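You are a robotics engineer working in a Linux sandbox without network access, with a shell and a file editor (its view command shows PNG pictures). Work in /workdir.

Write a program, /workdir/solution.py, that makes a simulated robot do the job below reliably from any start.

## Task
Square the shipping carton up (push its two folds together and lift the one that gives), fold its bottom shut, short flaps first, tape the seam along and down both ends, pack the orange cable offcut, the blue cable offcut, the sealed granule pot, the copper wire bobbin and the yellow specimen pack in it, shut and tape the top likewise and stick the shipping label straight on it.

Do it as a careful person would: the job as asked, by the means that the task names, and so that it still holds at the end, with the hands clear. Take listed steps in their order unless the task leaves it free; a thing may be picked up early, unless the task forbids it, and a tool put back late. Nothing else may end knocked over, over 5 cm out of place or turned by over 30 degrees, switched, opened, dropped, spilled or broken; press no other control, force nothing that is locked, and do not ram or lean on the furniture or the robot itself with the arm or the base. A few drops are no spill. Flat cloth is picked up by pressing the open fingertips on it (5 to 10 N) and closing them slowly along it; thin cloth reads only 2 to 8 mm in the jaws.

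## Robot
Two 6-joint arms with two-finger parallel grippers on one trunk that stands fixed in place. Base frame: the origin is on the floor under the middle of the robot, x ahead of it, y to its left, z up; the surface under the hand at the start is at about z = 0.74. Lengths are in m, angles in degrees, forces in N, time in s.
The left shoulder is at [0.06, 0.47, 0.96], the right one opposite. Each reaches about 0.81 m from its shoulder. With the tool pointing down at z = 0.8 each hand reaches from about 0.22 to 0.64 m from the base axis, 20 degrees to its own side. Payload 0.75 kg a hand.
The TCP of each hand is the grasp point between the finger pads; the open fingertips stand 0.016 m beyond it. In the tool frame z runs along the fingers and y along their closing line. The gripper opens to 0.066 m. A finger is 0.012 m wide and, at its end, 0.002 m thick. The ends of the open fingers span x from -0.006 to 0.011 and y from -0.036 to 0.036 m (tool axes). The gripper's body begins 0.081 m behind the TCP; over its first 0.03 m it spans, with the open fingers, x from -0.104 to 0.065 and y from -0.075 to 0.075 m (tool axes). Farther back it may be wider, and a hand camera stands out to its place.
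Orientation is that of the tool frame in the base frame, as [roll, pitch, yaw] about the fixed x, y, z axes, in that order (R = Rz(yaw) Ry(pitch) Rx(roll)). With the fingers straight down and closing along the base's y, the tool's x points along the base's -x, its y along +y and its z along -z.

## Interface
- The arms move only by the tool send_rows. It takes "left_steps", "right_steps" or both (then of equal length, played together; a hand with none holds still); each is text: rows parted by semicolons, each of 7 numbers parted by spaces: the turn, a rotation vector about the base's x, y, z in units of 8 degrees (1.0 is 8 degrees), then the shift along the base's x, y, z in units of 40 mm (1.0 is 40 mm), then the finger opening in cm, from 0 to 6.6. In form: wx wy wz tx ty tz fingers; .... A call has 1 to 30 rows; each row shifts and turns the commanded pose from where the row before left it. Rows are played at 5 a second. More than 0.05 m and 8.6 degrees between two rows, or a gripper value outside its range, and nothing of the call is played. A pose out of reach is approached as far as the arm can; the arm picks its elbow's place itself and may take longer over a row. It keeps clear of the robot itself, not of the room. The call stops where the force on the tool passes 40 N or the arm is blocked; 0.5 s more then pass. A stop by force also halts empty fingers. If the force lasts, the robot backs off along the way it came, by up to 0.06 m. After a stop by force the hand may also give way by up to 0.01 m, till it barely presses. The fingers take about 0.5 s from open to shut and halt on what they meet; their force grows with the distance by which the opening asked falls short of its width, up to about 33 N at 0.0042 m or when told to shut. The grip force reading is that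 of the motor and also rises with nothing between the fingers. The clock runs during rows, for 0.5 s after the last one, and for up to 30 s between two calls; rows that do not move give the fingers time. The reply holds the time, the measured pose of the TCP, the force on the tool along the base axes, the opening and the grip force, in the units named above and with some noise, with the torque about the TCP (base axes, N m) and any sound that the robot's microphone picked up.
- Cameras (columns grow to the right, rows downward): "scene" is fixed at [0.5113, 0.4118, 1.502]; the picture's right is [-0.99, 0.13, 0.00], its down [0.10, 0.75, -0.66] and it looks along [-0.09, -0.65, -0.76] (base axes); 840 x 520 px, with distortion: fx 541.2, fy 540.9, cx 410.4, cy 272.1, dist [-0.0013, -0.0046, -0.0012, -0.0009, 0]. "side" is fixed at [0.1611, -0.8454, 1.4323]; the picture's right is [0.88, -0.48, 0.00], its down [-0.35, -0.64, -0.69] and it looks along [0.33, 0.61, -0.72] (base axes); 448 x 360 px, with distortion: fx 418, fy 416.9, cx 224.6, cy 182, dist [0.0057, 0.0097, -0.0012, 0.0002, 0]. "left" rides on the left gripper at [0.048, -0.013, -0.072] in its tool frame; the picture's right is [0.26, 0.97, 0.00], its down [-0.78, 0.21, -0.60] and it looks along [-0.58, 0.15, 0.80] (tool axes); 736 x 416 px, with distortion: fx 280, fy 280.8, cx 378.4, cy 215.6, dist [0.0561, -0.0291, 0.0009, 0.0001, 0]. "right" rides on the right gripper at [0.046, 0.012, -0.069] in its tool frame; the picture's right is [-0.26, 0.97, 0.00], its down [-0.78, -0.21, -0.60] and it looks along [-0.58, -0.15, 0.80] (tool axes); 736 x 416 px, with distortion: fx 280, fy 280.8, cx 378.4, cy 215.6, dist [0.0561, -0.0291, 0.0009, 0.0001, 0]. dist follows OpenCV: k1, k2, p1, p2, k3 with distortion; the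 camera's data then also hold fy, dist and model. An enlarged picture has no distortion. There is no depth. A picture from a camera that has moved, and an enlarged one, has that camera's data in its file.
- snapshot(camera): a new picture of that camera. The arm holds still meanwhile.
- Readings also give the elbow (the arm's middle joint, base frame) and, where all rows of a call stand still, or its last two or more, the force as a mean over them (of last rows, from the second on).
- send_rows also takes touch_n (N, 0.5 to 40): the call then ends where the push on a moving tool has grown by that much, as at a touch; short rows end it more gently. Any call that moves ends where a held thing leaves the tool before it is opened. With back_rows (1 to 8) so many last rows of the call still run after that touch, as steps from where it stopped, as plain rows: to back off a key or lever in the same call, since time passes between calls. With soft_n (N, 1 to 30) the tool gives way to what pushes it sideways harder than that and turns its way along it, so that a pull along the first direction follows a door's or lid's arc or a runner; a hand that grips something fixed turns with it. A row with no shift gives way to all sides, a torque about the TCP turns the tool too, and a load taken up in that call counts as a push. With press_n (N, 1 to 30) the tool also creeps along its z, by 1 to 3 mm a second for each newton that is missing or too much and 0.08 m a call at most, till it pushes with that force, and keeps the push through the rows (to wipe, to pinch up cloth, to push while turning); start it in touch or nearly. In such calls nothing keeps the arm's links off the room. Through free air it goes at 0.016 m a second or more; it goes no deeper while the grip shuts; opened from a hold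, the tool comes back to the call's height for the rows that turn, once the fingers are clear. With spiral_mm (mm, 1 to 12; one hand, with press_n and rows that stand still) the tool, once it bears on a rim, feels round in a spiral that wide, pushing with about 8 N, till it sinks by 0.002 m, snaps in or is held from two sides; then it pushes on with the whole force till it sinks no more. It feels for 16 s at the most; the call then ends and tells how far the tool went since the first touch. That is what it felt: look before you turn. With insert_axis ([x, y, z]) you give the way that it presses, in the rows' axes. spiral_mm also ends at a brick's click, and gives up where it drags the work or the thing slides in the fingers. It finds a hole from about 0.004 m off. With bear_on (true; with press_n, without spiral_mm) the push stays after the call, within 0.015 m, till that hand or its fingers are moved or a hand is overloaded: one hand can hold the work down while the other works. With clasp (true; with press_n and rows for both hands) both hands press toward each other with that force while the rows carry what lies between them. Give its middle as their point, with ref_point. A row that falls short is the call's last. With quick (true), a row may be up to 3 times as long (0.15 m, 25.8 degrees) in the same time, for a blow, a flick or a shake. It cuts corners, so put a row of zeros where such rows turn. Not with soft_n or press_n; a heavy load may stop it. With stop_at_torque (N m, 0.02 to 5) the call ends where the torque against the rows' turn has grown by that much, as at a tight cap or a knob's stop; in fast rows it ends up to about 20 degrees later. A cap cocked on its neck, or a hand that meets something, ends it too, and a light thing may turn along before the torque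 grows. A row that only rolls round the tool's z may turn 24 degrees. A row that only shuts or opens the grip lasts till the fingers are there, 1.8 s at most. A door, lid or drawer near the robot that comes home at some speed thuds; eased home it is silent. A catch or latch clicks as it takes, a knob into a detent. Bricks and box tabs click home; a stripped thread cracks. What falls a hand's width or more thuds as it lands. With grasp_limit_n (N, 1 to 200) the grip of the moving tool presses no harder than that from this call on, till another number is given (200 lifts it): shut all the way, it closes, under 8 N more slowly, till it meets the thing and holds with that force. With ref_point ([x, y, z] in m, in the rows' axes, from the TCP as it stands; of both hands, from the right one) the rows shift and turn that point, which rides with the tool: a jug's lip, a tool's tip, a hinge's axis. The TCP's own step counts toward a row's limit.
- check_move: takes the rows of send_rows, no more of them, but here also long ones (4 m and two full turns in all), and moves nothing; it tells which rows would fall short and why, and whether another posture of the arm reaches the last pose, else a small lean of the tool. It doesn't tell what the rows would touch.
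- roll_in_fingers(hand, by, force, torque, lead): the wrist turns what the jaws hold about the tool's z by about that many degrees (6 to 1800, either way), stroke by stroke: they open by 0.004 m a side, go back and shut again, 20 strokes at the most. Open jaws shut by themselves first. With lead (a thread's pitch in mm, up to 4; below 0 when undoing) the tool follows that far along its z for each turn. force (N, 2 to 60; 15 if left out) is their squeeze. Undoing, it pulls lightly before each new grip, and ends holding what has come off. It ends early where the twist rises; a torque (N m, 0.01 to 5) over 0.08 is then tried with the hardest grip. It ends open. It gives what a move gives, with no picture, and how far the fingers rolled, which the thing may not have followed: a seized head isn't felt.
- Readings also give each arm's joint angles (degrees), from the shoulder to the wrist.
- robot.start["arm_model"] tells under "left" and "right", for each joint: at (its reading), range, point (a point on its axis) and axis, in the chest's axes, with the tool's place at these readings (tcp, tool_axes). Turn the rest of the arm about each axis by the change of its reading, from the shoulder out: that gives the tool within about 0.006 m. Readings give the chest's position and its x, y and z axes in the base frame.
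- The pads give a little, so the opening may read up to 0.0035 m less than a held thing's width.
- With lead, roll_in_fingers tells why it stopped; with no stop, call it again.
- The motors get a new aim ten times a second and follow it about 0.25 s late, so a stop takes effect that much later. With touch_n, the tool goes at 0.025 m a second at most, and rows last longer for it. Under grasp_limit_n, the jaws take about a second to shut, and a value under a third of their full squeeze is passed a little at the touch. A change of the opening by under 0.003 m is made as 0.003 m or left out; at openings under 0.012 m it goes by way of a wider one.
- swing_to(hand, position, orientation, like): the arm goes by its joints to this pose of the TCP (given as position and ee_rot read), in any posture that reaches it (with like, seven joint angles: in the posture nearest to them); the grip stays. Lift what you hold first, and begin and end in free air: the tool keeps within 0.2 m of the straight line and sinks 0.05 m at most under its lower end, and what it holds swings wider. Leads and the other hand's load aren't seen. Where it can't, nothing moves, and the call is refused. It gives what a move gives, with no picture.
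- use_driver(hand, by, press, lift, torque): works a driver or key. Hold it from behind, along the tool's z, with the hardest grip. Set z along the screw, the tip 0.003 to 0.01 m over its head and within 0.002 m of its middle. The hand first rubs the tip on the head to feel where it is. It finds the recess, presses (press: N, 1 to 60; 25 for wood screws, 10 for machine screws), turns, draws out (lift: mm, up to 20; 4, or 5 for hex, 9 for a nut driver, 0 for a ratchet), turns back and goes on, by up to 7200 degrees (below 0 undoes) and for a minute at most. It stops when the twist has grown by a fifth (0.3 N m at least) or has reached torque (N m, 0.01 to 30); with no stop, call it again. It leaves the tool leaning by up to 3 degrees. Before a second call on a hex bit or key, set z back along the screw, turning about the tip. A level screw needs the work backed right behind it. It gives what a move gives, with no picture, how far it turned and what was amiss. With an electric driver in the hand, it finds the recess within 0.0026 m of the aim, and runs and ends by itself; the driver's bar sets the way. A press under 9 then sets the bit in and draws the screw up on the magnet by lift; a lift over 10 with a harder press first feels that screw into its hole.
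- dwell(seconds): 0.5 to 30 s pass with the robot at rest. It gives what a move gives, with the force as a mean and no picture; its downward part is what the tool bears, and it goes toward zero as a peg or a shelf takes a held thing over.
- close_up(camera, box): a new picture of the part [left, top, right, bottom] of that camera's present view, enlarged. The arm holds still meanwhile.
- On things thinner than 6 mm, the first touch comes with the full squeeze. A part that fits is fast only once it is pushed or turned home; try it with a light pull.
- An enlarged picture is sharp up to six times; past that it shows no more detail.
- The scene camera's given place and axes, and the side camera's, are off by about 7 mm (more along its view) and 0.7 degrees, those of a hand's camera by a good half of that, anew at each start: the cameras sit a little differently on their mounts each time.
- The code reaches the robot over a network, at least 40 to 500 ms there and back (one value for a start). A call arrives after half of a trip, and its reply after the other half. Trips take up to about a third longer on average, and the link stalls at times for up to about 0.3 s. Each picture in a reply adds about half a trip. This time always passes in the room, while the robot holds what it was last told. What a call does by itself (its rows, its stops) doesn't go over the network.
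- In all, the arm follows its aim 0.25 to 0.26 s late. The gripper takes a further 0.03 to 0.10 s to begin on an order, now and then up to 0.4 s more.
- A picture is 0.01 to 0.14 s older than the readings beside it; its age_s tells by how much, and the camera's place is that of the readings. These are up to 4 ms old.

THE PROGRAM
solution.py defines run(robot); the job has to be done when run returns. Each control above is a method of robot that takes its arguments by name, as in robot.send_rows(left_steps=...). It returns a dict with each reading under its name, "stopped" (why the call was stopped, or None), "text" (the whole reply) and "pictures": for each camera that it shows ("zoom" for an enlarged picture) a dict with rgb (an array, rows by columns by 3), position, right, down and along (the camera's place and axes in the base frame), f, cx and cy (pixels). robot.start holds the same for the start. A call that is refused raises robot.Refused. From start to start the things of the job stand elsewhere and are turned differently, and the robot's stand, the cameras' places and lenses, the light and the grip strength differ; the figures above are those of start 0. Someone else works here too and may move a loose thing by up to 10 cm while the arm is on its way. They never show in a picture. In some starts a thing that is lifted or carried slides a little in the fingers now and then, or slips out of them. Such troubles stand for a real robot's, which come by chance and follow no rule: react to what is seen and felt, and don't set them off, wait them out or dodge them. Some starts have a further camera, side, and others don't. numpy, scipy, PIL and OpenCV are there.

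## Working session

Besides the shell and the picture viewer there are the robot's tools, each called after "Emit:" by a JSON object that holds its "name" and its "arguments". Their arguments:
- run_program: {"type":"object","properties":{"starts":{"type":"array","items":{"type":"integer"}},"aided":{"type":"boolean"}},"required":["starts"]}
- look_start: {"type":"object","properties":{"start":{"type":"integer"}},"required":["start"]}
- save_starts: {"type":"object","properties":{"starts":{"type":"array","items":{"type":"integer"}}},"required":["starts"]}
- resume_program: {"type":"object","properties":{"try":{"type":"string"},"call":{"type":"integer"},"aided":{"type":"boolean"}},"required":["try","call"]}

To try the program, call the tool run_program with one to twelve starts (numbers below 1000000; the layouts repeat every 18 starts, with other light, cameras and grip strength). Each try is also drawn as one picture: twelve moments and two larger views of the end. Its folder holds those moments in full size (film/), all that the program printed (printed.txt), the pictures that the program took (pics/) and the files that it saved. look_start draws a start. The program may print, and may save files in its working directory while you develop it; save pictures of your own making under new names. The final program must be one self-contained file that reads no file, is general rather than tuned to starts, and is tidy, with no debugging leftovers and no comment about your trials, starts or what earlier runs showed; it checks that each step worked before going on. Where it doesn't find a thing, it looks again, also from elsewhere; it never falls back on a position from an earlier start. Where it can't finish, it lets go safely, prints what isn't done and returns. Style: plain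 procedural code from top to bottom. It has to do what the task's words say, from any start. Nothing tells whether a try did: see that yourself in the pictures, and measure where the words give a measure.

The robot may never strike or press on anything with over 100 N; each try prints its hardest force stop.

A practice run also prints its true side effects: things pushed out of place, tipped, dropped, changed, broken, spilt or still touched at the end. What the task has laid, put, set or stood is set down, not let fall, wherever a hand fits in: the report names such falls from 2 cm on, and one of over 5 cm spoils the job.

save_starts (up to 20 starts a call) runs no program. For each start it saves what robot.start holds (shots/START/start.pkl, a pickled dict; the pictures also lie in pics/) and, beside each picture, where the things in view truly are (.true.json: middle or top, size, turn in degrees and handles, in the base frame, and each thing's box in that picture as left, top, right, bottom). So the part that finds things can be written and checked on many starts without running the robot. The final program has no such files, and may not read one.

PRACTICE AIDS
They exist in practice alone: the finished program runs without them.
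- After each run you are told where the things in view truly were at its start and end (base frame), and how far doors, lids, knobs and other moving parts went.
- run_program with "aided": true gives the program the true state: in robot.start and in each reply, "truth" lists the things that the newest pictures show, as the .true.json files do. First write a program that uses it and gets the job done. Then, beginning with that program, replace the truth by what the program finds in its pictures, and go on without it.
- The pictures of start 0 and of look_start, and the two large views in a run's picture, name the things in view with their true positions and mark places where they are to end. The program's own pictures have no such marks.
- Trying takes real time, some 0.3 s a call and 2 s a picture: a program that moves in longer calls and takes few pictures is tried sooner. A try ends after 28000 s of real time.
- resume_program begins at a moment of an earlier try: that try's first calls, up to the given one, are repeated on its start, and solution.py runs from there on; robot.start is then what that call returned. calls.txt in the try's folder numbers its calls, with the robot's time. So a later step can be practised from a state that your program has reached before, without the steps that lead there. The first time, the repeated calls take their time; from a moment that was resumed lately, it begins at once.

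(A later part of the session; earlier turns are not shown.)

```bash
cd /workdir; cat src/f_items.py src/i_flaps.py src/j_tape.py src/dev.py dev/s1.py dev/gun2.py
```

```text
# ---------------------------------------------------------------- moving the items

TIPS_ABOVE_FOOT = {ORANGE: 0.003, BLUE: 0.003, POT: 0.018, BOBBIN: 0.012, PACK: 0.009}


def item_gap(name):
    return min(OPEN, ITEMS[name][2] + 0.016)


def hold_on(name, place, R, floor=TABLE):
    """The TCP pose that holds an item at its place with this orientation."""
    tips = TIPS_ABOVE_FOOT[name] + item_gap(name) / 2 * abs(R[2, 1]) + 0.008 * abs(R[2, 0])
    middle = at_height(place, floor + max(tips + 0.008, ITEMS[name][3] / 2))
    return tip_at(middle + R[:, 2] * (floor + tips - middle[2]) / R[2, 2], R)[:2]


def usable(hand, name, p, R, cloud):
    return reaches(hand, p, R) and reaches(hand, p - 0.07 * R[:, 2], R) and room(p, R, item_gap(name), cloud) > 0.005


def holds(hand, name, place, cloud, steepest=40):
    """The orientations in which a hand can take an item at a place, the most upright first."""
    _, length, width, _ = ITEMS[name]
    out = azimuth(at_height(place, 0) - SHOULDER[hand])
    azimuths = out + np.arange(0, 360, 20) if length == width else (place[2], place[2] + 180)
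    leans = (0, -10, 10, -20, 20) if "cable" in name else (0, -8, 8) if name == PACK else (0,)
    ways = sorted(product(azimuths, range(-steepest, steepest + 1, 10), leans), key=lambda w: abs(w[1]) + 1.5 * abs(w[2]) + abs(wrap(w[0] - out)) / 20)
    for az, tilt, lean in ways:
        R = rot(heading(az), lean) @ tool(az, tilt)
        if usable(hand, name, *hold_on(name, place, R), cloud):
            yield R


def plan_move(hand, name, spots, floor, steepest):
    """An orientation to take an item in, and the first of the spots (x, y, azimuth) where it can be set down from that hold."""
    place, cloud = S["at"][name], obstacles(name)
    for R in islice(holds(hand, name, place, cloud, steepest), 30):
        for spot in spots():
            if usable(hand, name, *hold_on(name, spot, rot(Z, spot[2] - place[2]) @ R, floor), cloud):
                return R, spot
    return None, None


def has(hand, name):
    return abs(opening(hand) - ITEMS[name][2] + 0.002) < 0.008


def let_go(hand, gap=OPEN):
    """Open the fingers and draw them back."""
    S["load"].pop(hand, None)
    grip(hand, gap)
    move(hand, shifted(hand, -0.05 * S["aim"][hand][1][:, 2] + 0.02 * Z), step=0.02)


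def take(hand, name, R):
    """Grip an item and lift it a little; true if it is in the fingers."""
    p = hold_on(name, S["at"][name], R)[0]
    above = p - 0.045 * R[:, 2]
    if travel(**{hand: (above, R, item_gap(name))}):
        return False
    settle(**{hand: (above, R)})
    touch(hand, p - above, 12)
    if pose(hand)[0][2] < p[2] + 0.008:
        grip(hand, 0)
        if has(hand, name) and not move(hand, shifted(hand, Z * 0.03), step=0.012) and has(hand, name):
            S["load"][hand] = (S["clouds"].pop(name) - p) @ R
            return True
    let_go(hand, item_gap(name))
    return False


def set_down(hand, name, spot, R, floor):
    """Carry the item that the hand holds to a spot and set it down there; true if it got there."""
    p = hold_on(name, spot, R, floor)[0]
    if not travel(**{hand: (p + Z * 0.03, R)}) and has(hand, name):
        settle(**{hand: (p + Z * 0.03, R)})
        touch(hand, -Z * 0.033, 12)
    there = has(hand, name) and np.linalg.norm(pose(hand)[0] - p) < 0.018
    if has(hand, name) and not there:
        touch(hand, -Z * 0.25, 12)
    let_go(hand, item_gap(name))
    note(name, spot, floor)
    return there


def move_item(hand, name, spots, floor=TABLE, steepest=40):
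    """Move an item to one of the spots, looking at it before each try. False if this hand finds no way to."""
    for _ in range(7):
        R, spot = plan_move(hand, name, spots, floor, steepest)
        if R is None:
            return False
        was = S["at"][name]
        eye = raised(hand, at_height(was, TABLE + 0.02) - 0.13 * R[:, 2] + 0.04 * R[:, 0], R, 0.89)
        if not seek(name, [look_from(hand, *eye)], was):
            search(name)
        now = S["at"][name]
        now[2] = was[2] if name in (POT, BOBBIN) else was[2] + wrap(now[2] - was[2], 180)
        if np.linalg.norm((now - was) * [1, 1, 0.001]) < 0.012 and take(hand, name, rot(Z, now[2] - was[2]) @ R):
            if set_down(hand, name, spot, rot(Z, spot[2] - was[2]) @ R, floor):
                return True
            search(name)
    raise Failed("the %s could not be moved" % name)


def free_spots(name, wanted, y_range, also=lambda spot: True):
    """A function that lists the free places on the table for an item, nearest to the wanted one first."""
    def spots():
        tree, az = cKDTree(obstacles(name)[:, :2]), S["at"][name][2]
        grid = plan_grid((S["edge"] + 0.03, 0.6), y_range, 0, 0.02).reshape(-1, 3)[:, :2]
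        found, foot = 0, filled(item_corners(name) * [1, 1, 0], 0.02)
        for x, y in grid[np.argsort(np.linalg.norm(grid - wanted, axis=1))]:
            for turn in (0, 30, -30, 60, -60, 90, -90, 120, -120, 150, -150, 180):
                points = frame(x, y, az + turn)(foot)[:, :2]
                inside = (points.min(0) > (S["edge"] + 0.025, y_range[0])).all() and points[:, 1].max() < y_range[1]
                if inside and tree.query(points)[0].min() > 0.032 and also((x, y, az + turn)):
                    yield A([x, y, az + turn])
                    found += 1
            if found > 60:
                return
    return spots


def press_on(hand, name, gap, points):
    """The most upright orientation in which a hand's fingertips can press on a thing at all these points, or None."""
    cloud = obstacles(name)
    for tilt, turn in product(range(0, 56, 5), (0, -15, -30, 15)):
        R = tool(azimuth(points[0] - SHOULDER[hand]) + turn, tilt)
        if margin([(hand, tip_at(p, R, gap)) for p in points], cloud) > 0.01:
            return R
    return None


def give(hand, p):
    """How far a hand's command has to lie below a surface at p for each newton of push."""
    return 0.005 * np.linalg.norm((p - SHOULDER[hand])[:2]) ** 2


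def draw_near(hand, name):
    """Draw an item that a hand cannot grip toward its shoulder, under the fingertips."""
    top = at_height(S["at"][name], TABLE + ITEMS[name][3] + 0.004)
    ways = [0.07 * heading(azimuth(SHOULDER[hand] - top) + turn) for turn in (0, 20, -20, 40, -40, 70, -70)]
    way = max(ways, key=lambda d: min(0.02, *(apart(S["clouds"][name] + k * d, obstacles(name)) for k in (0.5, 1))))
    R = press_on(hand, name, 0.015, [top, top + way])
    if R is None or travel(**{hand: tip_at(top + Z * 0.025, R, 0.015)}):
        raise Failed("the %s is out of reach" % name)
    settle(**{hand: tip_at(top + Z * 0.025, R)})
    move(hand, *(tip_at(p - Z * 4 * give(hand, p), R) for p in (top, top + way)), step=0.006)
    move(hand, shifted(hand, Z * 0.06), step=0.02)
    note(name, S["at"][name] + way)


def hand_over(name, giver, taker, steepest, y_from):
    """Put an item where both hands reach it."""
    for _ in range(3):
        cloud = obstacles(name)
        spots = free_spots(name, (0.3, 0), (y_from, 0.2), lambda spot: any(R is not None for R in holds(taker, name, spot, cloud, steepest)))
        if move_item(giver, name, spots):
            return travel(**{giver: REST[giver]})
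        draw_near(giver, name)
    raise Failed("the %s is out of reach" % name)


def on_table():
    return [name for name in ITEMS if name not in S["packed"]]


def check_items():
    """See whether the items still lie where they did."""
    views = [look_from("left", (0.27, y, 1.12), tool(0)) for y in (0.1, 0.24)]
    for name in [name for name in on_table() if not seek(name, views, S["at"][name])]:
        if not seek(name, [look_from("left", *vantage("left", around(S["at"][name], 0.1), slope=65))], S["at"][name]):
            search(name)


def clear_table(y_from):
    """Put the items that lie to the right of y_from, where the carton will be handled, farther left."""
    for _ in range(4):
        check_items()
        in_the_way = sorted((name for name in on_table() if (S["clouds"][name][:, :2] < (0.58, y_from)).all(1).any()), key=lambda name: -S["at"][name][1])
        if not in_the_way:
            return
        for name in in_the_way:
            if not move_item("left", name, free_spots(name, (0.38, 0.3), (y_from + 0.02, S["side"] - 0.03))):
                travel(left=REST["left"])
                hand_over(name, "right", "left", 40, -0.1)
    raise Failed("there is no room for the carton")


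# ---------------------------------------------------------------- the flaps

def carton_top():
    return MIDDLE[S["stance"]] + HALF_HEIGHT + 0.003


def flap_tips(out, hinge, facing, first, last, radius=0.063, side=1, along=0):
    """Waypoints for both hands' shut fingertips on an opposite pair of flaps, from one fold angle to another.

    The right hand takes the flap that lies toward out; hinge is the hinges' distance from the middle and their depth below the top.
    The fingers lie on the flaps' outer faces, or with side -1 on their inner faces."""
    middle = at_height(S["box"], carton_top() - hinge[1]) + along
    return {h: [tip_at(middle + way * hinge[0] + radius * (Z * cos(t) - way * sin(t)) + side * 0.004 * (Z * sin(t) + way * cos(t)), facing(h, t), 0)
                for t in np.linspace(first, last, int(abs(last - first) / 6) + 2)] for h, way in (("right", out), ("left", -out))}


def bend_pair(out, hinge, facing, first, last, back, seconds, **how):
    """Bend two flaps from one angle to another at once, hold them there so that the creases take it, and ease them back."""
    ready = {h: way[0] for h, way in flap_tips(out, hinge, facing, first, last, **how).items()}
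    travel(**{h: (p + Z * 0.05, R, gap) for h, (p, R, gap) in ready.items()})
    together([ready], step=0.015)
    if not go(**flap_tips(out, hinge, facing, first, last, **how)):
        show('bent')
        wait(seconds)
        go(**flap_tips(out, hinge, facing, last, back, **how))
    go(left=[shifted("left", Z * 0.08 - out * 0.03)], right=[shifted("right", Z * 0.08 + out * 0.03)])


def fold_short_flaps():
    _, az, e, _ = carton_axes()

    def facing(hand, t):
        return tool(az, np.interp(t, (90, 135), (36, 24))) if hand == "left" else tool(az + 180, 18)

    bend_pair(e, (0.12, 0.006), facing, min(S["box"][4:6]) - 22, 140, 70, 25)
    note_carton(np.r_[S["box"][:4], 90, 90, S["box"][6:]])
    see_carton()


def fold_long_flaps():
    _, az, _, n = carton_axes()
    bend_pair(-n, (0.0865, 0.002), lambda hand, t: tool(az - 38, 48) if hand == "left" else tool(az + 127, 40), min(S["box"][6:]) - 28, 98, 35, 5, radius=0.066)
    note_carton(np.r_[S["box"][:6], 53, 53])
    see_carton()


# ---------------------------------------------------------------- the tape gun

GUN_GRIP, GUN_TILT, GUN_HANG = 0.052, 25, 52  # where on its handle it is taken, at what tilt, and how far it then swings in the fingers


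def gun_in_hand(x):
    """The gun's origin and axes in the tool frame, from how far it has swung and twisted, and slid along its three axes."""
    G = rot(Z, 180) @ rot(Y, x[0]) @ DOWN @ rot(Z, x[1])
    return A([0.002, 0, -0.009]) - G @ (A([GUN_GRIP - 0.004, 0, 0]) + x[2:5]), G


def roller_at(p, forward, lean):
    """The waypoint that puts the gun's roller at p, its nose leaning that far from straight down toward the way it goes."""
    origin, G = gun_in_hand(S["gun"])
    nose, roll = forward * sin(lean) - Z * cos(lean), -forward * cos(lean) - Z * sin(lean)
    R = np.stack([nose, roll, np.cross(nose, roll)], 1) @ G.T
    return p - R @ (origin + G @ ROLLER), R


def gun_grip(place, tilt):
    return at_height(frame(*place)(X * GUN_GRIP), TABLE + 0.021), tool(place[2], tilt, 180)


def take_gun():
    for _ in range(4):
        was = S["at"][GUN]
        if not seek(GUN, [look_from("right", *vantage("right", S["clouds"][GUN], was[2], 70))]):
            search(GUN)
        p, R = gun_grip(S["at"][GUN], GUN_TILT)
        travel(right=(p - 0.05 * R[:, 2], R, 0.045))
        settle(right=(p - 0.05 * R[:, 2], R))
        if not touch("right", 0.05 * R[:, 2], 12):
            grip("right", 0, hold=4)
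            move("right", shifted("right", Z * 0.1, tool(S["at"][GUN][2], 35, 180)), step=0.006, turn=1)
            move("right", shifted("right", Z * 0.08), step=0.012, hold=2)
            if 0.015 < opening("right") < 0.027:
                S["gun"] = A([GUN_HANG, 0, 0, 0, 0], float)
                origin, G = gun_in_hand(S["gun"])
                S["load"]["right"] = origin + np.concatenate([filled(part, 0.025) for part in (HANDLE, ROLL, NOSE)]) @ G.T
                del S["clouds"][GUN]
                return
        let_go("right", 0.045)
    raise Failed("the tape gun could not be taken")


def put_gun_back():
    """Nose first, so that it swings level in the fingers as it comes down."""
    place = S.setdefault("gun home", S["at"][GUN])
    p, R = gun_grip(place, 33)
    travel(right=(p + Z * 0.1, R))
    move("right", (p + Z * 0.002,), step=0.006, hold=2)
    let_go("right", 0.045)
    note(GUN, place)

# ================================================================ DEV ONLY
import glob, pickle, copy, time, traceback
np.set_printoptions(precision=4, suppress=True, linewidth=200)
_log=open('log.txt','w'); _hist={}
def print(*a):
    _log.write(' '.join(str(x) for x in a)+'\n'); _log.flush()
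def _key(): r=S['reply']; return (r['time_s'],tuple(r['left_position']),tuple(r['right_position']))
class _R:
    def __init__(s,r): s._r=r; s.start=r.start; s.Refused=r.Refused
    def __getattr__(s,n):
        f=getattr(s._r,n)
        def g(**k):
            r=f(**k); m=re.search(r'heard: .*',r.get('text',''))
            if m: print('    ~',m.group(0)[7:90])
            return r
        return g
def init(robot):
    begin(_R(robot))
    if robot.start['time_s']>0:
        best=(9,None,None); k=_key()
        for f in sorted(glob.glob('/workdir/runs/*/state2.pkl')):
            for kk,v in pickle.load(open(f,'rb')).items():
                d=abs(kk[0]-k[0])*0.001+np.abs(A(kk[1])-k[1]).max()+np.abs(A(kk[2])-k[2]).max()
                if d<=best[0]: best=(d,f,v)
        S.update(best[2])
        S.setdefault('packed',[])
        print('resumed',best[1][14:-11],'%.4f'%best[0],S.get('stage'))
def mark(tag=''):
    S['reply']=S['robot'].dwell(seconds=0.5); S['stage']=tag
    _hist[_key()]=copy.deepcopy({k:v for k,v in S.items() if k not in('robot','reply')}); pickle.dump(_hist,open('state2.pkl','wb')); print('MARK',tag,'t=',S['reply']['time_s'])
def f3(v,k=1000): return ' '.join('%d'%round(x*k) for x in v)
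def show(tag,hs=HANDS,q=False):
    r=S['reply']
    print(' ',tag,*[f"{h[0]}({f3(fingertips(h))}) e({f3(pose(h)[0]-S['aim'][h][0])}) F({f3(r[h+'_contact_force'],1)})"+(f" q({f3(np.delete(r[h+'_joint angles'],2),1)})" if q else '') for h in ([hs] if isinstance(hs,str) else hs)])
_go=go
def go(**kw):
    why=_go(**kw)
    if why and 'changed by as much' not in why: print('  STOP',why.replace('the force on the tool','F').replace(' hand out of reach, approached as far as the arm can','').replace(' (1 is at the shoulder)','')[:90])
    return why
def truth(name):
    for t in S['reply'].get('truth',[]):
        if t['name']==name: return t
def snap(cam='scene'):
    S['reply']={**S['reply'],**S['robot'].snapshot(camera=cam)}; return S['reply']['pictures'][cam]
def carton(tag=''):
    o={}
    for t in S['reply'].get('truth',[]):
        n=t['name'].replace('shipping carton','').strip()
        if 'carton' in t['name'] and 'now' in t:
            k=''.join(w[0] for w in n.split()); v=t['now']
            if k=='bw': v=180-v
            if k[1]=='w': k='W'
            o[k[:2]]='%s=%.0f'%(k[:2],v)
        elif t['name']=='shipping carton': o['A']="C(%s) yaw%d"%(f3(t['centre']),t['yaw'])
        elif n=='inside top' and t['centre'][2]>0.84: o['B']='M(%s)'%f3(t['centre'])
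    print('   T',tag,' '.join(o[k] for k in sorted(o,key=lambda k:k[::-1]) if not o[k].endswith(('=0','=-0','=1','=-1'))))
def wall():
    for t in S['reply'].get('truth',[]):
        if t['name'].endswith(('left wall','right wall')): return t['now']
        if t['name'].endswith('back wall'): return 180-t['now']
def cframe():
    if truth('shipping carton') is None: snap('scene')
    if truth('shipping carton') is None: snap('side')
    t=truth('shipping carton'); c=A(t['centre']); c[2]=TABLE; a=t['yaw']; return c,a,heading(a),heading(a+90)
def zoomat(cam,P,half):
    if cam in HANDS or 'cam'+cam not in S: S['cam'+cam]={k:A(v) for k,v in snap(cam).items() if k!='rgb'}
    p=S['cam'+cam]; d=A(P)-p['position']; z=d@p['along']; c=A([p['f']*(d@p['right'])/z+p['cx'],p['f']*(d@p['down'])/z+p['cy']]); r=half*p['f']/np.linalg.norm(d)
    S['reply']={**S['reply'],**S['robot'].close_up(camera=cam,box=[int(b) for b in(max(0,c[0]-r*1.6),max(0,c[1]-r),c[0]+r*1.6,c[1]+r)])}
def chk(h,w,tag=''):
    q,D=joints_for(h,w[0],w[1]); print('  ik',tag,h[0],'D=%.3f'%D,f3(q,1),'' if reaches(h,w[0],w[1]) else 'NO')

_looks=[]; _look=look; S_TRUTH={}
def look(camera):
    r=S['robot'].snapshot(camera=camera); v=view_of(camera,r['pictures'][camera])
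    for t in r.get('truth',[]): S_TRUTH[t['name']]=t
    S['reply']={**S['reply'],'truth':r.get('truth',[])}
    _looks.append(dict(camera=camera,at=np.round(v['given'][0],4),reply={k:x for k,x in S['reply'].items() if k not in('pictures','text')},tag=S.get('tag',''),error=dict(S['error']),grey=dict(S['grey']),extra=copy.deepcopy({k:S[k] for k in('box','gun','flat') if k in S})))
    pickle.dump(_looks,open('looks.pkl','wb')); return v

def wrapf(name,after=None):
    f=globals()[name]
    def g(*a,**k):
        S['tag']=name if name!='survey' else 'survey'; t=time.process_time(); r=f(*a,**k)
        if after: after(a,r)
        return r
    globals()[name]=g
def _box(a,r): print('  BOX',S['stance'],f3(S['box'][:2]),f3(S['box'][2:],1),'agree %.2f'%S['agreement']); carton()
def _flat(a,r):
    t=S_TRUTH.get('shipping carton'); print('  FLAT',f3(S['at']['flat'][:2]),'%.1f'%S['at']['flat'][2],'true',f3((A(t['centre'])+0.085*heading(t['yaw']))[:2]) if t else '',t and t['yaw'])
def _surv(a,r): print('  edge %.3f'%S['edge'],'leaflet',S['at'].get('leaflet'))
wrapf('see_carton',_box); wrapf('see_flat',_flat); wrapf('survey',_surv); wrapf('search',lambda a,r:print('  searched',a[0]))
wrapf('take',lambda a,r:print('  [%d] take'%S['reply']['time_s'],a[0],a[1][:10],r,'tilt %d'%np.degrees(np.arccos(min(1,-a[2][2,2]))),'gap %.1f'%(opening(a[0])*1e3)))
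wrapf('set_down',lambda a,r:print('  set',a[0],f3(a[2][:2]),'%d'%a[2][2],r)); wrapf('move_item')
wrapf('touch',lambda a,r:r and print('    touched',a[0],f3(fingertips(a[0])),'F',f3(S['reply'][a[0]+'_contact_force'],1)))
def stages(robot,steps):
    init(robot); names=[n for n,_ in steps]; first=names.index(S['stage'])+1 if S.get('stage') in names else 0
    for n,f in steps[first:]:
        try: f()
        except Failed as e: print('FAILED',n,e); snap('scene'); return
        except Exception: print('CRASH',traceback.format_exc()[-700:]); return
        mark(n)
def plan(): S['goal']=squaring_place(); print('goal',S['goal']); clear_table(max(0.03,S['goal'][1]+FOLD+0.14))
STEPS=[('survey',survey),('cleared',plan),('dragged',lambda:drag_flat(S['goal'])),('opened',open_flat),('stood',stand_bottom_up),('atwork',lambda:carry_to(work_place())),
 ('shorts',fold_short_flaps),('longs',fold_long_flaps),('gun',gun_pics)]
_s0=show
def show(t,*a):
    _s0(t,*a)
    if t in('caught',80,136,'bent'): snap('scene'); carton()
def run(robot): stages(robot,STEPS)
def true_gun():
    for cam in('side','left','scene','right'):
        if truth('red tape gun') is None: snap(cam)
    t=truth('red tape gun'); p,R=pose('right'); R=R@rot(Z,180)
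    h=R.T@(A(t['handles'][0])-p); d=R.T@(A(t['centre'])-A(t['handles'][0]))
    a=np.degrees(np.arctan2(d[2],-d[0])); s=np.degrees(np.arcsin(d[1]/np.linalg.norm(d)))-10.3
    o,G=gun_in_hand(A([a,s,0,0,0])); return np.r_[a,s,G.T@(o-rot(Z,180)@h)]
def gun_pics():
    take_gun(); c,az,e,n=carton_axes(); top=at_height(c,carton_top())
    w=roller_at(top+e*0.03+Z*0.09,-e,0); chk('right',w); travel(right=w); S['tag']='gun'
    for a,sl in((az,15),(az-25,25),(az+15,30)): look_from('left',*vantage('left',pose('right')[0]+S['load']['right']@pose('right')[1].T,a,sl))
    x=true_gun(); print('gun',f3(x[:2],1),f3(x[2:]),'gap %.1f'%(opening('right')*1e3))
```

```bash
cd /workdir; cat src/b_vision.py src/d_room.py src/e_survey.py
```

```text
# ---------------------------------------------------------------- pictures

# hue from, hue to, strength from, strength to, least brightness; all against the grey of the table
COLOURS = {"card": (42, 95, 0.14, 0.55, 0.25), "yellow": (76, 100, 0.42, 9, 0.2), "tape": (48, 75, 0.5, 9, 0.2),
           "orange": (20, 48, 0.36, 9, 0.3), "copper": (25, 55, 0.4, 9, 0.1), "red": (-12, 17, 0.25, 9, 0.2),
           "blue": (200, 260, 0.25, 9, 0.15)}
DARK = 0.36
MARGIN = 8
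PLATFORM_FRONT, PLATFORM_TOP = 0.17, 0.833


def view_of(camera, picture):
    """A picture without its distortion, with the camera's data and, for a hand's camera, that hand's reading."""
    K = A([[picture["f"], 0, picture["cx"]], [0, picture.get("fy", picture["f"]), picture["cy"]], [0, 0, 1]])
    size = picture["rgb"].shape[1::-1]
    maps = cv2.initUndistortRectifyMap(K, A(picture.get("dist", np.zeros(5)), float), None, K, size, cv2.CV_32FC1)
    rgb = cv2.remap(np.ascontiguousarray(picture["rgb"], np.float32), *maps, cv2.INTER_LINEAR, borderMode=cv2.BORDER_REPLICATE)
    view = dict(camera=camera, K=K, size=A(size), given=(A(picture["position"]), A([picture[k] for k in ("right", "down", "along")]).T),
                read=reading(camera) if camera in HANDS else None)
    rgb = cv2.GaussianBlur(rgb, (0, 0), 0.7)
    if camera not in S["grey"]:
        S["grey"][camera] = table_grey(view, rgb)
    view["rgb"] = rgb / S["grey"][camera]
    red, green, blue = np.log(view["rgb"] + 0.04).transpose(2, 0, 1)
    view.update(hue=np.degrees(np.arctan2(green - blue, red - green)), strength=np.hypot(red - green, green - blue),
                bright=view["rgb"].max(2), white=np.minimum(green, blue) / 0.3, dull=-np.minimum(green, blue) / 0.3)
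    view["open"] = camera in HANDS and opening(camera) > OPEN - 0.004
    return view


def table_grey(view, rgb):
    spots = np.mgrid[0.25:0.62:0.004, -0.7:0.3:0.004, TABLE:TABLE + 1].reshape(3, -1).T
    colours = sample(rgb, project(view, spots)[None])[0]
    steps = np.abs(np.diff(np.log(colours + 5), axis=1))
    return np.median(colours[(steps.max(1) < 0.17) & (colours[:, 1] > 65)], 0).astype(np.float32)


def look(camera):
    return view_of(camera, S["robot"].snapshot(camera=camera)["pictures"][camera])


def placed(view, error=None):
    """The true place and axes of the camera that took a picture."""
    if not view["read"]:
        return view["given"]
    error = S["error"][view["camera"]] if error is None else error
    if view.get("known", (None,))[0] != error.tobytes():
        (p, R), (place, axes) = view["read"], view["given"]
        q, Q = bent(view["camera"], p, R, error[:6], error[6:9])
        view["known"] = error.tobytes(), (q + Q @ R.T @ (place - p + axes @ error[9:12]), Q @ R.T @ axes @ turned(error[12:]))
    return view["known"][1]


def project(view, points, error=None):
    place, axes = placed(view, error)
    d = (A(points) - place) @ axes
    return d[..., :2] / np.maximum(d[..., 2:], 0.01) * np.diag(view["K"])[:2] + view["K"][:2, 2]


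def on_level(view, pixels, z):
    """Where the rays through these pixels meet the height z."""
    place, axes = placed(view)
    flat = (A(pixels, float) - view["K"][:2, 2]) / np.diag(view["K"])[:2]
    rays = flat @ axes[:, :2].T + axes[:, 2]
    return place + rays * (z - place[2]) / np.minimum(rays[..., 2:], -0.02)


def sample(image, pixels):
    return cv2.remap(image, np.float32(np.clip(pixels, -9, 9999)), None, cv2.INTER_LINEAR, borderValue=0)


def in_frame(view, pixels):
    return ((pixels > MARGIN) & (pixels < view["size"] - MARGIN)).all(-1)


def in_sight(view, pixels):
    """Which of these pixels lie in the picture and are not hidden by the hand's own fingers or the robot's platform."""
    fingers = S["fingers"][view["camera"]] if view["open"] and view["camera"] in S["fingers"] else np.float32(view["bright"] < DARK)
    return in_frame(view, pixels) & (sample(fingers, pixels) < 0.5) & (on_level(view, pixels, PLATFORM_TOP)[..., 0] > PLATFORM_FRONT + 0.008)


def ramp(value, at, width):
    return np.clip((value - at) / width + 0.5, 0, 1)


def likeness(view, colour):
    """How much each pixel looks like a colour, from 0 to 1."""
    if colour not in view:
        first, last, weak, strong, dim = COLOURS[colour]
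        off = np.abs(wrap(view["hue"] - (first + last) / 2))
        view[colour] = np.float32(ramp(-off, (first - last) / 2, 8) * ramp(view["strength"], weak, 0.6 * weak)
                                  * ramp(-view["strength"], -strong, 0.15) * ramp(view["bright"], dim, 0.1))
    return view[colour]


# ---------------------------------------------------------------- fitting shapes to outlines

def outline(view, corners, sizes, clear):
    """Points on the outline of a union of convex parts, each as two corners, a share between them and an outward normal."""
    ends = np.cumsum([0, *sizes])
    hulls = [a + cv2.convexHull(np.float32(corners[a:b]), returnPoints=False)[:, 0] for a, b in zip(ends, ends[1:])]
    cover = np.zeros(view["size"][::-1], np.float32)
    for hull in hulls:
        cv2.fillConvexPoly(cover, np.int32(np.round(corners[hull] * 16)), 1, shift=4)
    i, j = np.concatenate(hulls), np.concatenate([np.roll(hull, -1) for hull in hulls])
    length = np.linalg.norm(corners[j] - corners[i], axis=1)
    count = np.clip(np.round(length / 6), 1, 400).astype(int) * (length > 1)
    i, j, t = np.repeat(i, count), np.repeat(j, count), np.concatenate([(np.arange(n) + 0.5) / max(n, 1) for n in count])[:, None]
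    points, normals = corners[i] * (1 - t) + corners[j] * t, (corners[j] - corners[i]) @ [[0, -1], [1, 0]] / np.repeat(length, count)[:, None]
    beyond = sample(cover, points[None] + normals[None] * np.linspace(2, clear, 4)[:, None, None]) if len(i) else np.zeros((1, 0))
    keep = in_frame(view, points) & (beyond.max(0) < 0.5)
    return i[keep], j[keep], t[keep], points[keep], normals[keep]


def match(view, corners, sizes, colour, width):
    """Seek the edge of a colour across the outline, up to width pixels off. Dark pixels may be fingers and tell nothing."""
    i, j, t, points, normals = outline(view, corners, sizes, max(2.5, width / 2))
    steps = np.arange(-width - 2, width + 2.01, 0.5)
    pixels = points[:, None] + normals[:, None] * steps[:, None]
    if not len(i):
        return i, j, t, points, normals, 0
    like, lit = sample(likeness(view, colour), pixels), in_sight(view, pixels)
    if colour in COLOURS:
        lit &= (sample(view["bright"], pixels) > DARK) | (like > 0.5)
    drop = (like[:, :-8] - like[:, 8:]) * lit[:, 8:] * lit[:, :-8]
    offsets = steps[4:-4]
    best = np.argmax(np.minimum(drop, 1 + drop / 10) * (1 - 0.35 * (offsets / width) ** 2), 1)
    peak = drop[np.arange(len(i)), best]
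    weights = np.maximum(drop - 0.4 * peak[:, None], 0) * (np.abs(np.arange(len(offsets)) - best[:, None]) <= 6)
    found = peak > 0.5
    edges = points + normals * (weights @ offsets / (weights.sum(1) + 1e-9))[:, None]
    seen = found | (lit[:, len(steps) // 2 - 5] & lit[:, len(steps) // 2 + 5])
    return i[found], j[found], t[found], edges[found], normals[found], seen.sum()


def fit(views, shape, guess, spread, widths=(20, 12, 6, 3), errors=None, more=None):
    """Fit the parameters of a shape, a list of (colour, convex parts), to its outlines in the views.

    Gives the parameters, how far each may still be off, and for each view how many outline points agree and how many were seen."""
    guess, spread = A(guess, float), A(spread, float)
    x = guess.copy()

    def drawn(x):
        bodies = [(colour, np.concatenate(parts), [len(part) for part in parts]) for colour, parts in shape(x)]
        return [(view, project(view, points, errors and errors(x)[view["camera"]]), sizes, colour)
                for view in views for colour, points, sizes in bodies]

    def misses(x):
        return [((c[i] * (1 - t) + c[j] * t - edges) * normals).sum(1) for (_, c, _, _), (i, j, t, edges, normals, _) in zip(drawn(x), matches)]

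    def misfit(x):
        return np.concatenate([*misses(x), more(x) if more else []])

    for width in widths:
        matches = [match(*body, width) for body in drawn(x)]
        r = misfit(x)
        J = np.stack([(misfit(x + step) - r) / 0.01 for step in np.diag(spread) * 0.01], 1)
        move_by, held = np.zeros(len(x)), len(r) - (len(more(x)) if more else 0)
        for scale in np.geomspace(width / 2, max(1, width / 6), 6):
            weights = np.r_[0.1 / (1 + ((r + J @ move_by)[:held] / scale) ** 2) ** 2 / max(1, width / 4), np.ones(len(r) - held)]
            H = J.T @ (J * weights[:, None]) + np.eye(len(x))
            move_by = -np.linalg.solve(H, J.T @ (weights * r) + (x - guess) / spread)
        x = x + move_by * spread
    agree = A([((np.abs(miss) < 2).sum(), m[5]) for miss, m in zip(misses(x), matches)]).reshape(len(views), -1, 2).sum(1)
    return x, np.sqrt(np.diag(np.linalg.inv(H))) * spread, agree


def frame(x, y, az, z=TABLE):
    """A function that takes points from a thing's own axes to the base frame."""
    R = rot(Z, az)
    return lambda points: A(points, float) @ R.T + [x, y, z]


def block(x, y, z):
    return A([(a, b, c) for a in x for b in y for c in z], float)


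def drum(radius, z, centre=(0, 0), corners=16):
    return A([(centre[0] + radius * cos(a), centre[1] + radius * sin(a), h) for a in np.arange(corners) * 360 / corners for h in z])


# ---------------------------------------------------------------- room to move

# the boxes that hold the gripper's rail, its cameras and the wrist, in the tool frame
BODY = A([[(-0.028, -0.075, -0.125), (0.028, 0.075, -0.07)], [(-0.104, -0.035, -0.14), (0.065, 0.035, -0.078)],
          [(-0.05, -0.05, -0.26), (0.05, 0.05, -0.12)]])
BODY_CORNERS = np.concatenate([block(*box.T) for box in BODY])
PLATFORM = block((0.14, PLATFORM_FRONT), (-0.6, 0.6), (0.8, PLATFORM_TOP))
REST = {"left": (A([0.27, 0.3, 1.08]), tool(0), OPEN), "right": (A([0.27, -0.55, 1.08]), tool(0), OPEN)}


def obstacles(*without):
    """Points on all known things but the named ones."""
    return np.concatenate([cloud for name, cloud in S["clouds"].items() if name not in without])


def apart(points, cloud):
    return cKDTree(cloud).query(points)[0].min()


def room(p, R, gap, cloud):
    """How far the hand at this pose is from a cloud of points, and its body from the table."""
    q = (cloud[np.abs(cloud - p + 0.1 * R[:, 2]).max(1) < 0.22] - p) @ R
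    back = np.clip((TIP - q[:, 2]) / 0.075, 0, 1)
    fingers = np.max([np.abs(q[:, 0] - 0.002) - 0.009 - 0.006 * back, np.abs(q[:, 1]) - gap / 2 - 0.003 - 0.033 * back, np.abs(q[:, 2] + 0.03) - 0.046], 0)
    body = np.maximum(BODY[:, :1] - q, q - BODY[:, 1:]).max(2)
    return min(fingers.min(initial=0.1), body.min(initial=0.1), p[2] + (BODY_CORNERS @ R[2]).min() - TABLE)


def margin(poses, cloud):
    """The least leeway and room of some (hand, waypoint) pairs."""
    return min(min(leeway(h, p, R), room(p, R, gap, cloud) + 0.005) for h, (p, R, gap) in poses)


def raised(hand, p, R, z):
    """The point above p at height z, drawn toward the shoulder until the arm reaches it."""
    p = at_height(p, max(z, p[2]))
    for _ in range(12):
        p = p + at_height(SHOULDER[hand] - p, 0) * 0.03 * (joints_for(hand, p, R)[1] > STRETCH - 0.012)
    return p, R


def route(hand, p, R, gap=None):
    """Waypoints to a pose that keep the hand and its load clear of all known things, with no more of a detour than need be."""
    ends, cloud, load = [S["aim"][hand], (A(p), R)], obstacles(), S["load"].get(hand)
    tree = load is not None and cKDTree(cloud)

    def clear(q, Q):
        return min(room(q, Q, S["gap"][hand] if gap is None else gap, cloud), tree.query(q + load @ Q.T)[0].min() if tree else 1)

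    def spare(q, Q, _):
        """Near its ends a way may pass as closely as they lie."""
        return clear(q, Q) - min(0.025, *(close + 0.2 * np.linalg.norm(np.r_[q - e, turn_between(Q, E) / 500]) for (e, E), close in zip(ends, at_ends)))

    at_ends, best = [clear(*end) - 0.003 for end in ends], (-9, None)
    for rise, back in [(None, 0), *product((0, 0.04, 0.08, 0.13, 0.19, 0.26), (0, 0.07))]:
        backed = [(e - back * E[:, 2] * reaches(hand, e - back * E[:, 2], E), E) for e, E in ends]
        stops = ends if rise is None else [ends[0], backed[0], *(raised(hand, *end, max(e[2] for e, _ in ends) + rise) for end in backed), backed[1], ends[1]]
        way = [point for a, b in zip(stops, stops[1:]) if a[1] is not b[1] or b is ends[1] or np.any(a[0] != b[0]) for point in arc(hand, a, *b, gap)]
        worst = min(min(spare(*point), leeway(hand, *point[:2]) + 0.009) for point in way)
        if worst >= 0:
            return way
        best = max(best, (worst - len(way) / 20000, way), key=lambda tried: tried[0])
    return best[1]


def travel(left=None, right=None, **options):
    """Take one hand or both through free air to a waypoint. Gives None, or why they did not get there."""
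    goals = {h: point for h, point in zip(HANDS, (left, right)) if point}
    for _ in range(2):
        why = go(**{h: route(h, *point) for h, point in goals.items()}, **options)
        if not why or "out of reach" not in why:
            break
    if not why:
        for h in goals:
            rebase(h)
    return why


def vantage(hand, points, az=None, slope=55):
    """A free waypoint from which the hand's camera has these points in sight, looking about toward az and down by slope."""
    points = points[::len(points) // 60 + 1]
    target, eye, cloud, ways = (points.min(0) + points.max(0)) / 2, S["eye"][hand], obstacles(), []
    az = azimuth(target - SHOULDER[hand]) if az is None else az
    for turn, steeper, aside in product(range(-45, 46, 15), (-20, -10, 0, 10, 20), (2, 10, 18)):
        R, sight = tool(az + turn, 54 - slope - steeper + aside), heading(az + turn) * cos(slope + steeper) - Z * sin(slope + steeper)
        for distance in (0.22, 0.28, 0.34, 0.4, 0.46, 0.52, 0.58):
            view = dict(eye, given=(target - distance * sight, R @ eye["given"][1]))
            pixels = project(view, points)[None]
            worth = 2 * in_frame(view, pixels).mean() + in_sight(view, pixels).mean() - abs(turn) / 300 - abs(steeper) / 200 - 0.6 * distance
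            ways.append((worth, view["given"][0] - R @ eye["given"][0], R))
    for _, p, R in sorted(ways, key=lambda way: -way[0]):
        if p[0] > 0.2 and p[2] > 0.86 and reaches(hand, p, R) and room(p, R, OPEN, cloud) > 0.03:
            return p, R, OPEN
    return REST[hand]


def around(place, size):
    """Points on the table around a place."""
    return plan_grid(place[0] + A([-size, size]), place[1] + A([-size, size]), TABLE + 0.02, size / 3).reshape(-1, 3)


def look_from(hand, p, R, gap=OPEN):
    travel(**{hand: (A(p), R, gap)})
    return look(hand)


# ---------------------------------------------------------------- the survey

LOOKOUTS = {
    "right": [((0.25, -0.33, 1.12), (0, 0, 0)), ((0.4, -0.25, 1), (-60, 40, 180)), ((0.3, -0.15, 1), (75, 40, 90)),
              ((0.4, -0.2, 1), (150, 30, -90)), ((0.3, -0.45, 1), (60, 50, 180)), ((0.36, -0.6, 1.1), (0, 0, 0))],
    "left": [((0.4, 0.24, 1.08), (0, 0, 0)), ((0.4, 0.05, 1), (-120, 20, -90)), ((0.4, 0.2, 1), (-135, 50, 0)),
             ((0.35, 0.1, 1), (-30, 50, 180)), ((0.25, 0.05, 1.1), (15, 20, 180)), ((0.25, 0.15, 1.1), (0, 0, 0))]}
FLAT = block((-0.2055, 0.2055), (-0.1365, 0.1365), (0, 0.013))


def note(name, place, floor=TABLE):
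    """Keep a thing's place, and the points that it fills."""
    if name == GUN:
        parts = [part + Z * (GUN_HEIGHT - TABLE) for part in (HANDLE, ROLL, NOSE)]
    elif name == "leaflet":
        parts = [block((k, k + 0.001), (-0.21, 0.21), (k * 1.43, k * 1.43 + 0.001)) for k in np.arange(0, 0.19, 0.01)]
    else:
        parts = [item_corners(name)] if name in ITEMS else [FLAT] if name == "flat" else [FEEDER, block((-0.057, -0.026), (-0.04, 0.04), (0.07, 0.075))]
    S["at"][name] = A(place)
    S["clouds"][name] = np.concatenate([filled(frame(*place, floor)(part)) for part in parts])


def seek(name, views, near=None):
    """Find a thing in these views, within 0.14 m of a place if one is given, and note where it is."""
    if name in ITEMS:
        ranges = [(v - 0.2, v + 0.2) for v in near[:2]] if near is not None else ((S["edge"] - 0.05, 0.8), (-0.45, S["side"] + 0.05))
        place = find_item(views, name, *ranges)
    else:
        place = {GUN: find_gun, "label": find_label}[name](views)
    if place is not None:
        note(name, place)
    return place is not None


def search(name):
    """Look for a thing from one place after another until it is found."""
    spots = [("right", (0.4, -0.6)), ("right", (0.5, -0.45)), ("right", (0.45, -0.75))] if name == GUN else [
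        ("left", (0.42, 0.12)), ("left", (0.42, 0.35)), ("left", (0.55, 0.1)), ("right", (0.42, -0.1)), ("right", (0.42, -0.4))]
    for slope, (hand, spot) in product((65, 50), spots):
        travel(**{h: REST[h] for h in HANDS if h != hand})
        if seek(name, [look_from(hand, *vantage(hand, around(spot, 0.15), slope=slope))]):
            return
    raise Failed("the %s was not found" % name)


def survey():
    """Calibrate both arms on the flat carton, and find all things."""
    S["clouds"]["platform"] = filled(PLATFORM, 0.02)
    for lift in (0, 0.02, 0.04):
        views = []
        travel(**REST)
        for hand, lookouts in LOOKOUTS.items():
            views += [look_from(hand, p + Z * lift, tool(*angles)) for p, angles in lookouts]
            travel(**{hand: REST[hand]})
        rough = find_flat(views)
        if rough is not None:
            flat, errors, agree = calibrate(views, rough)
            if all(sum(good > max(30, 0.75 * seen) for good, seen in half) >= 3 for half in np.split(agree, 2)):
                break
    else:
        raise Failed("the flat carton was not found")
    S["error"] = errors
    by_hand = {h: [view for view in views if view["camera"] == h] for h in HANDS}
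    for h in HANDS:
        rebase(h)
        view = by_hand[h][0]
        (p, R), (place, axes) = view["read"], view["given"]
        S["eye"][h] = dict(camera=h, K=view["K"], size=view["size"], open=True, read=None, given=((place - p) @ R, R.T @ axes))
        S["fingers"][h] = finger_mask(by_hand[h])
    note("flat", flat)
    S["edge"], S["side"], leaflet = find_table(views)
    if leaflet is not None:
        note("leaflet", leaflet)
    for name in [name for name in (GUN, "label", *ITEMS) if not seek(name, by_hand["right"][::5] if name == GUN else by_hand["left"])]:
        search(name)
```

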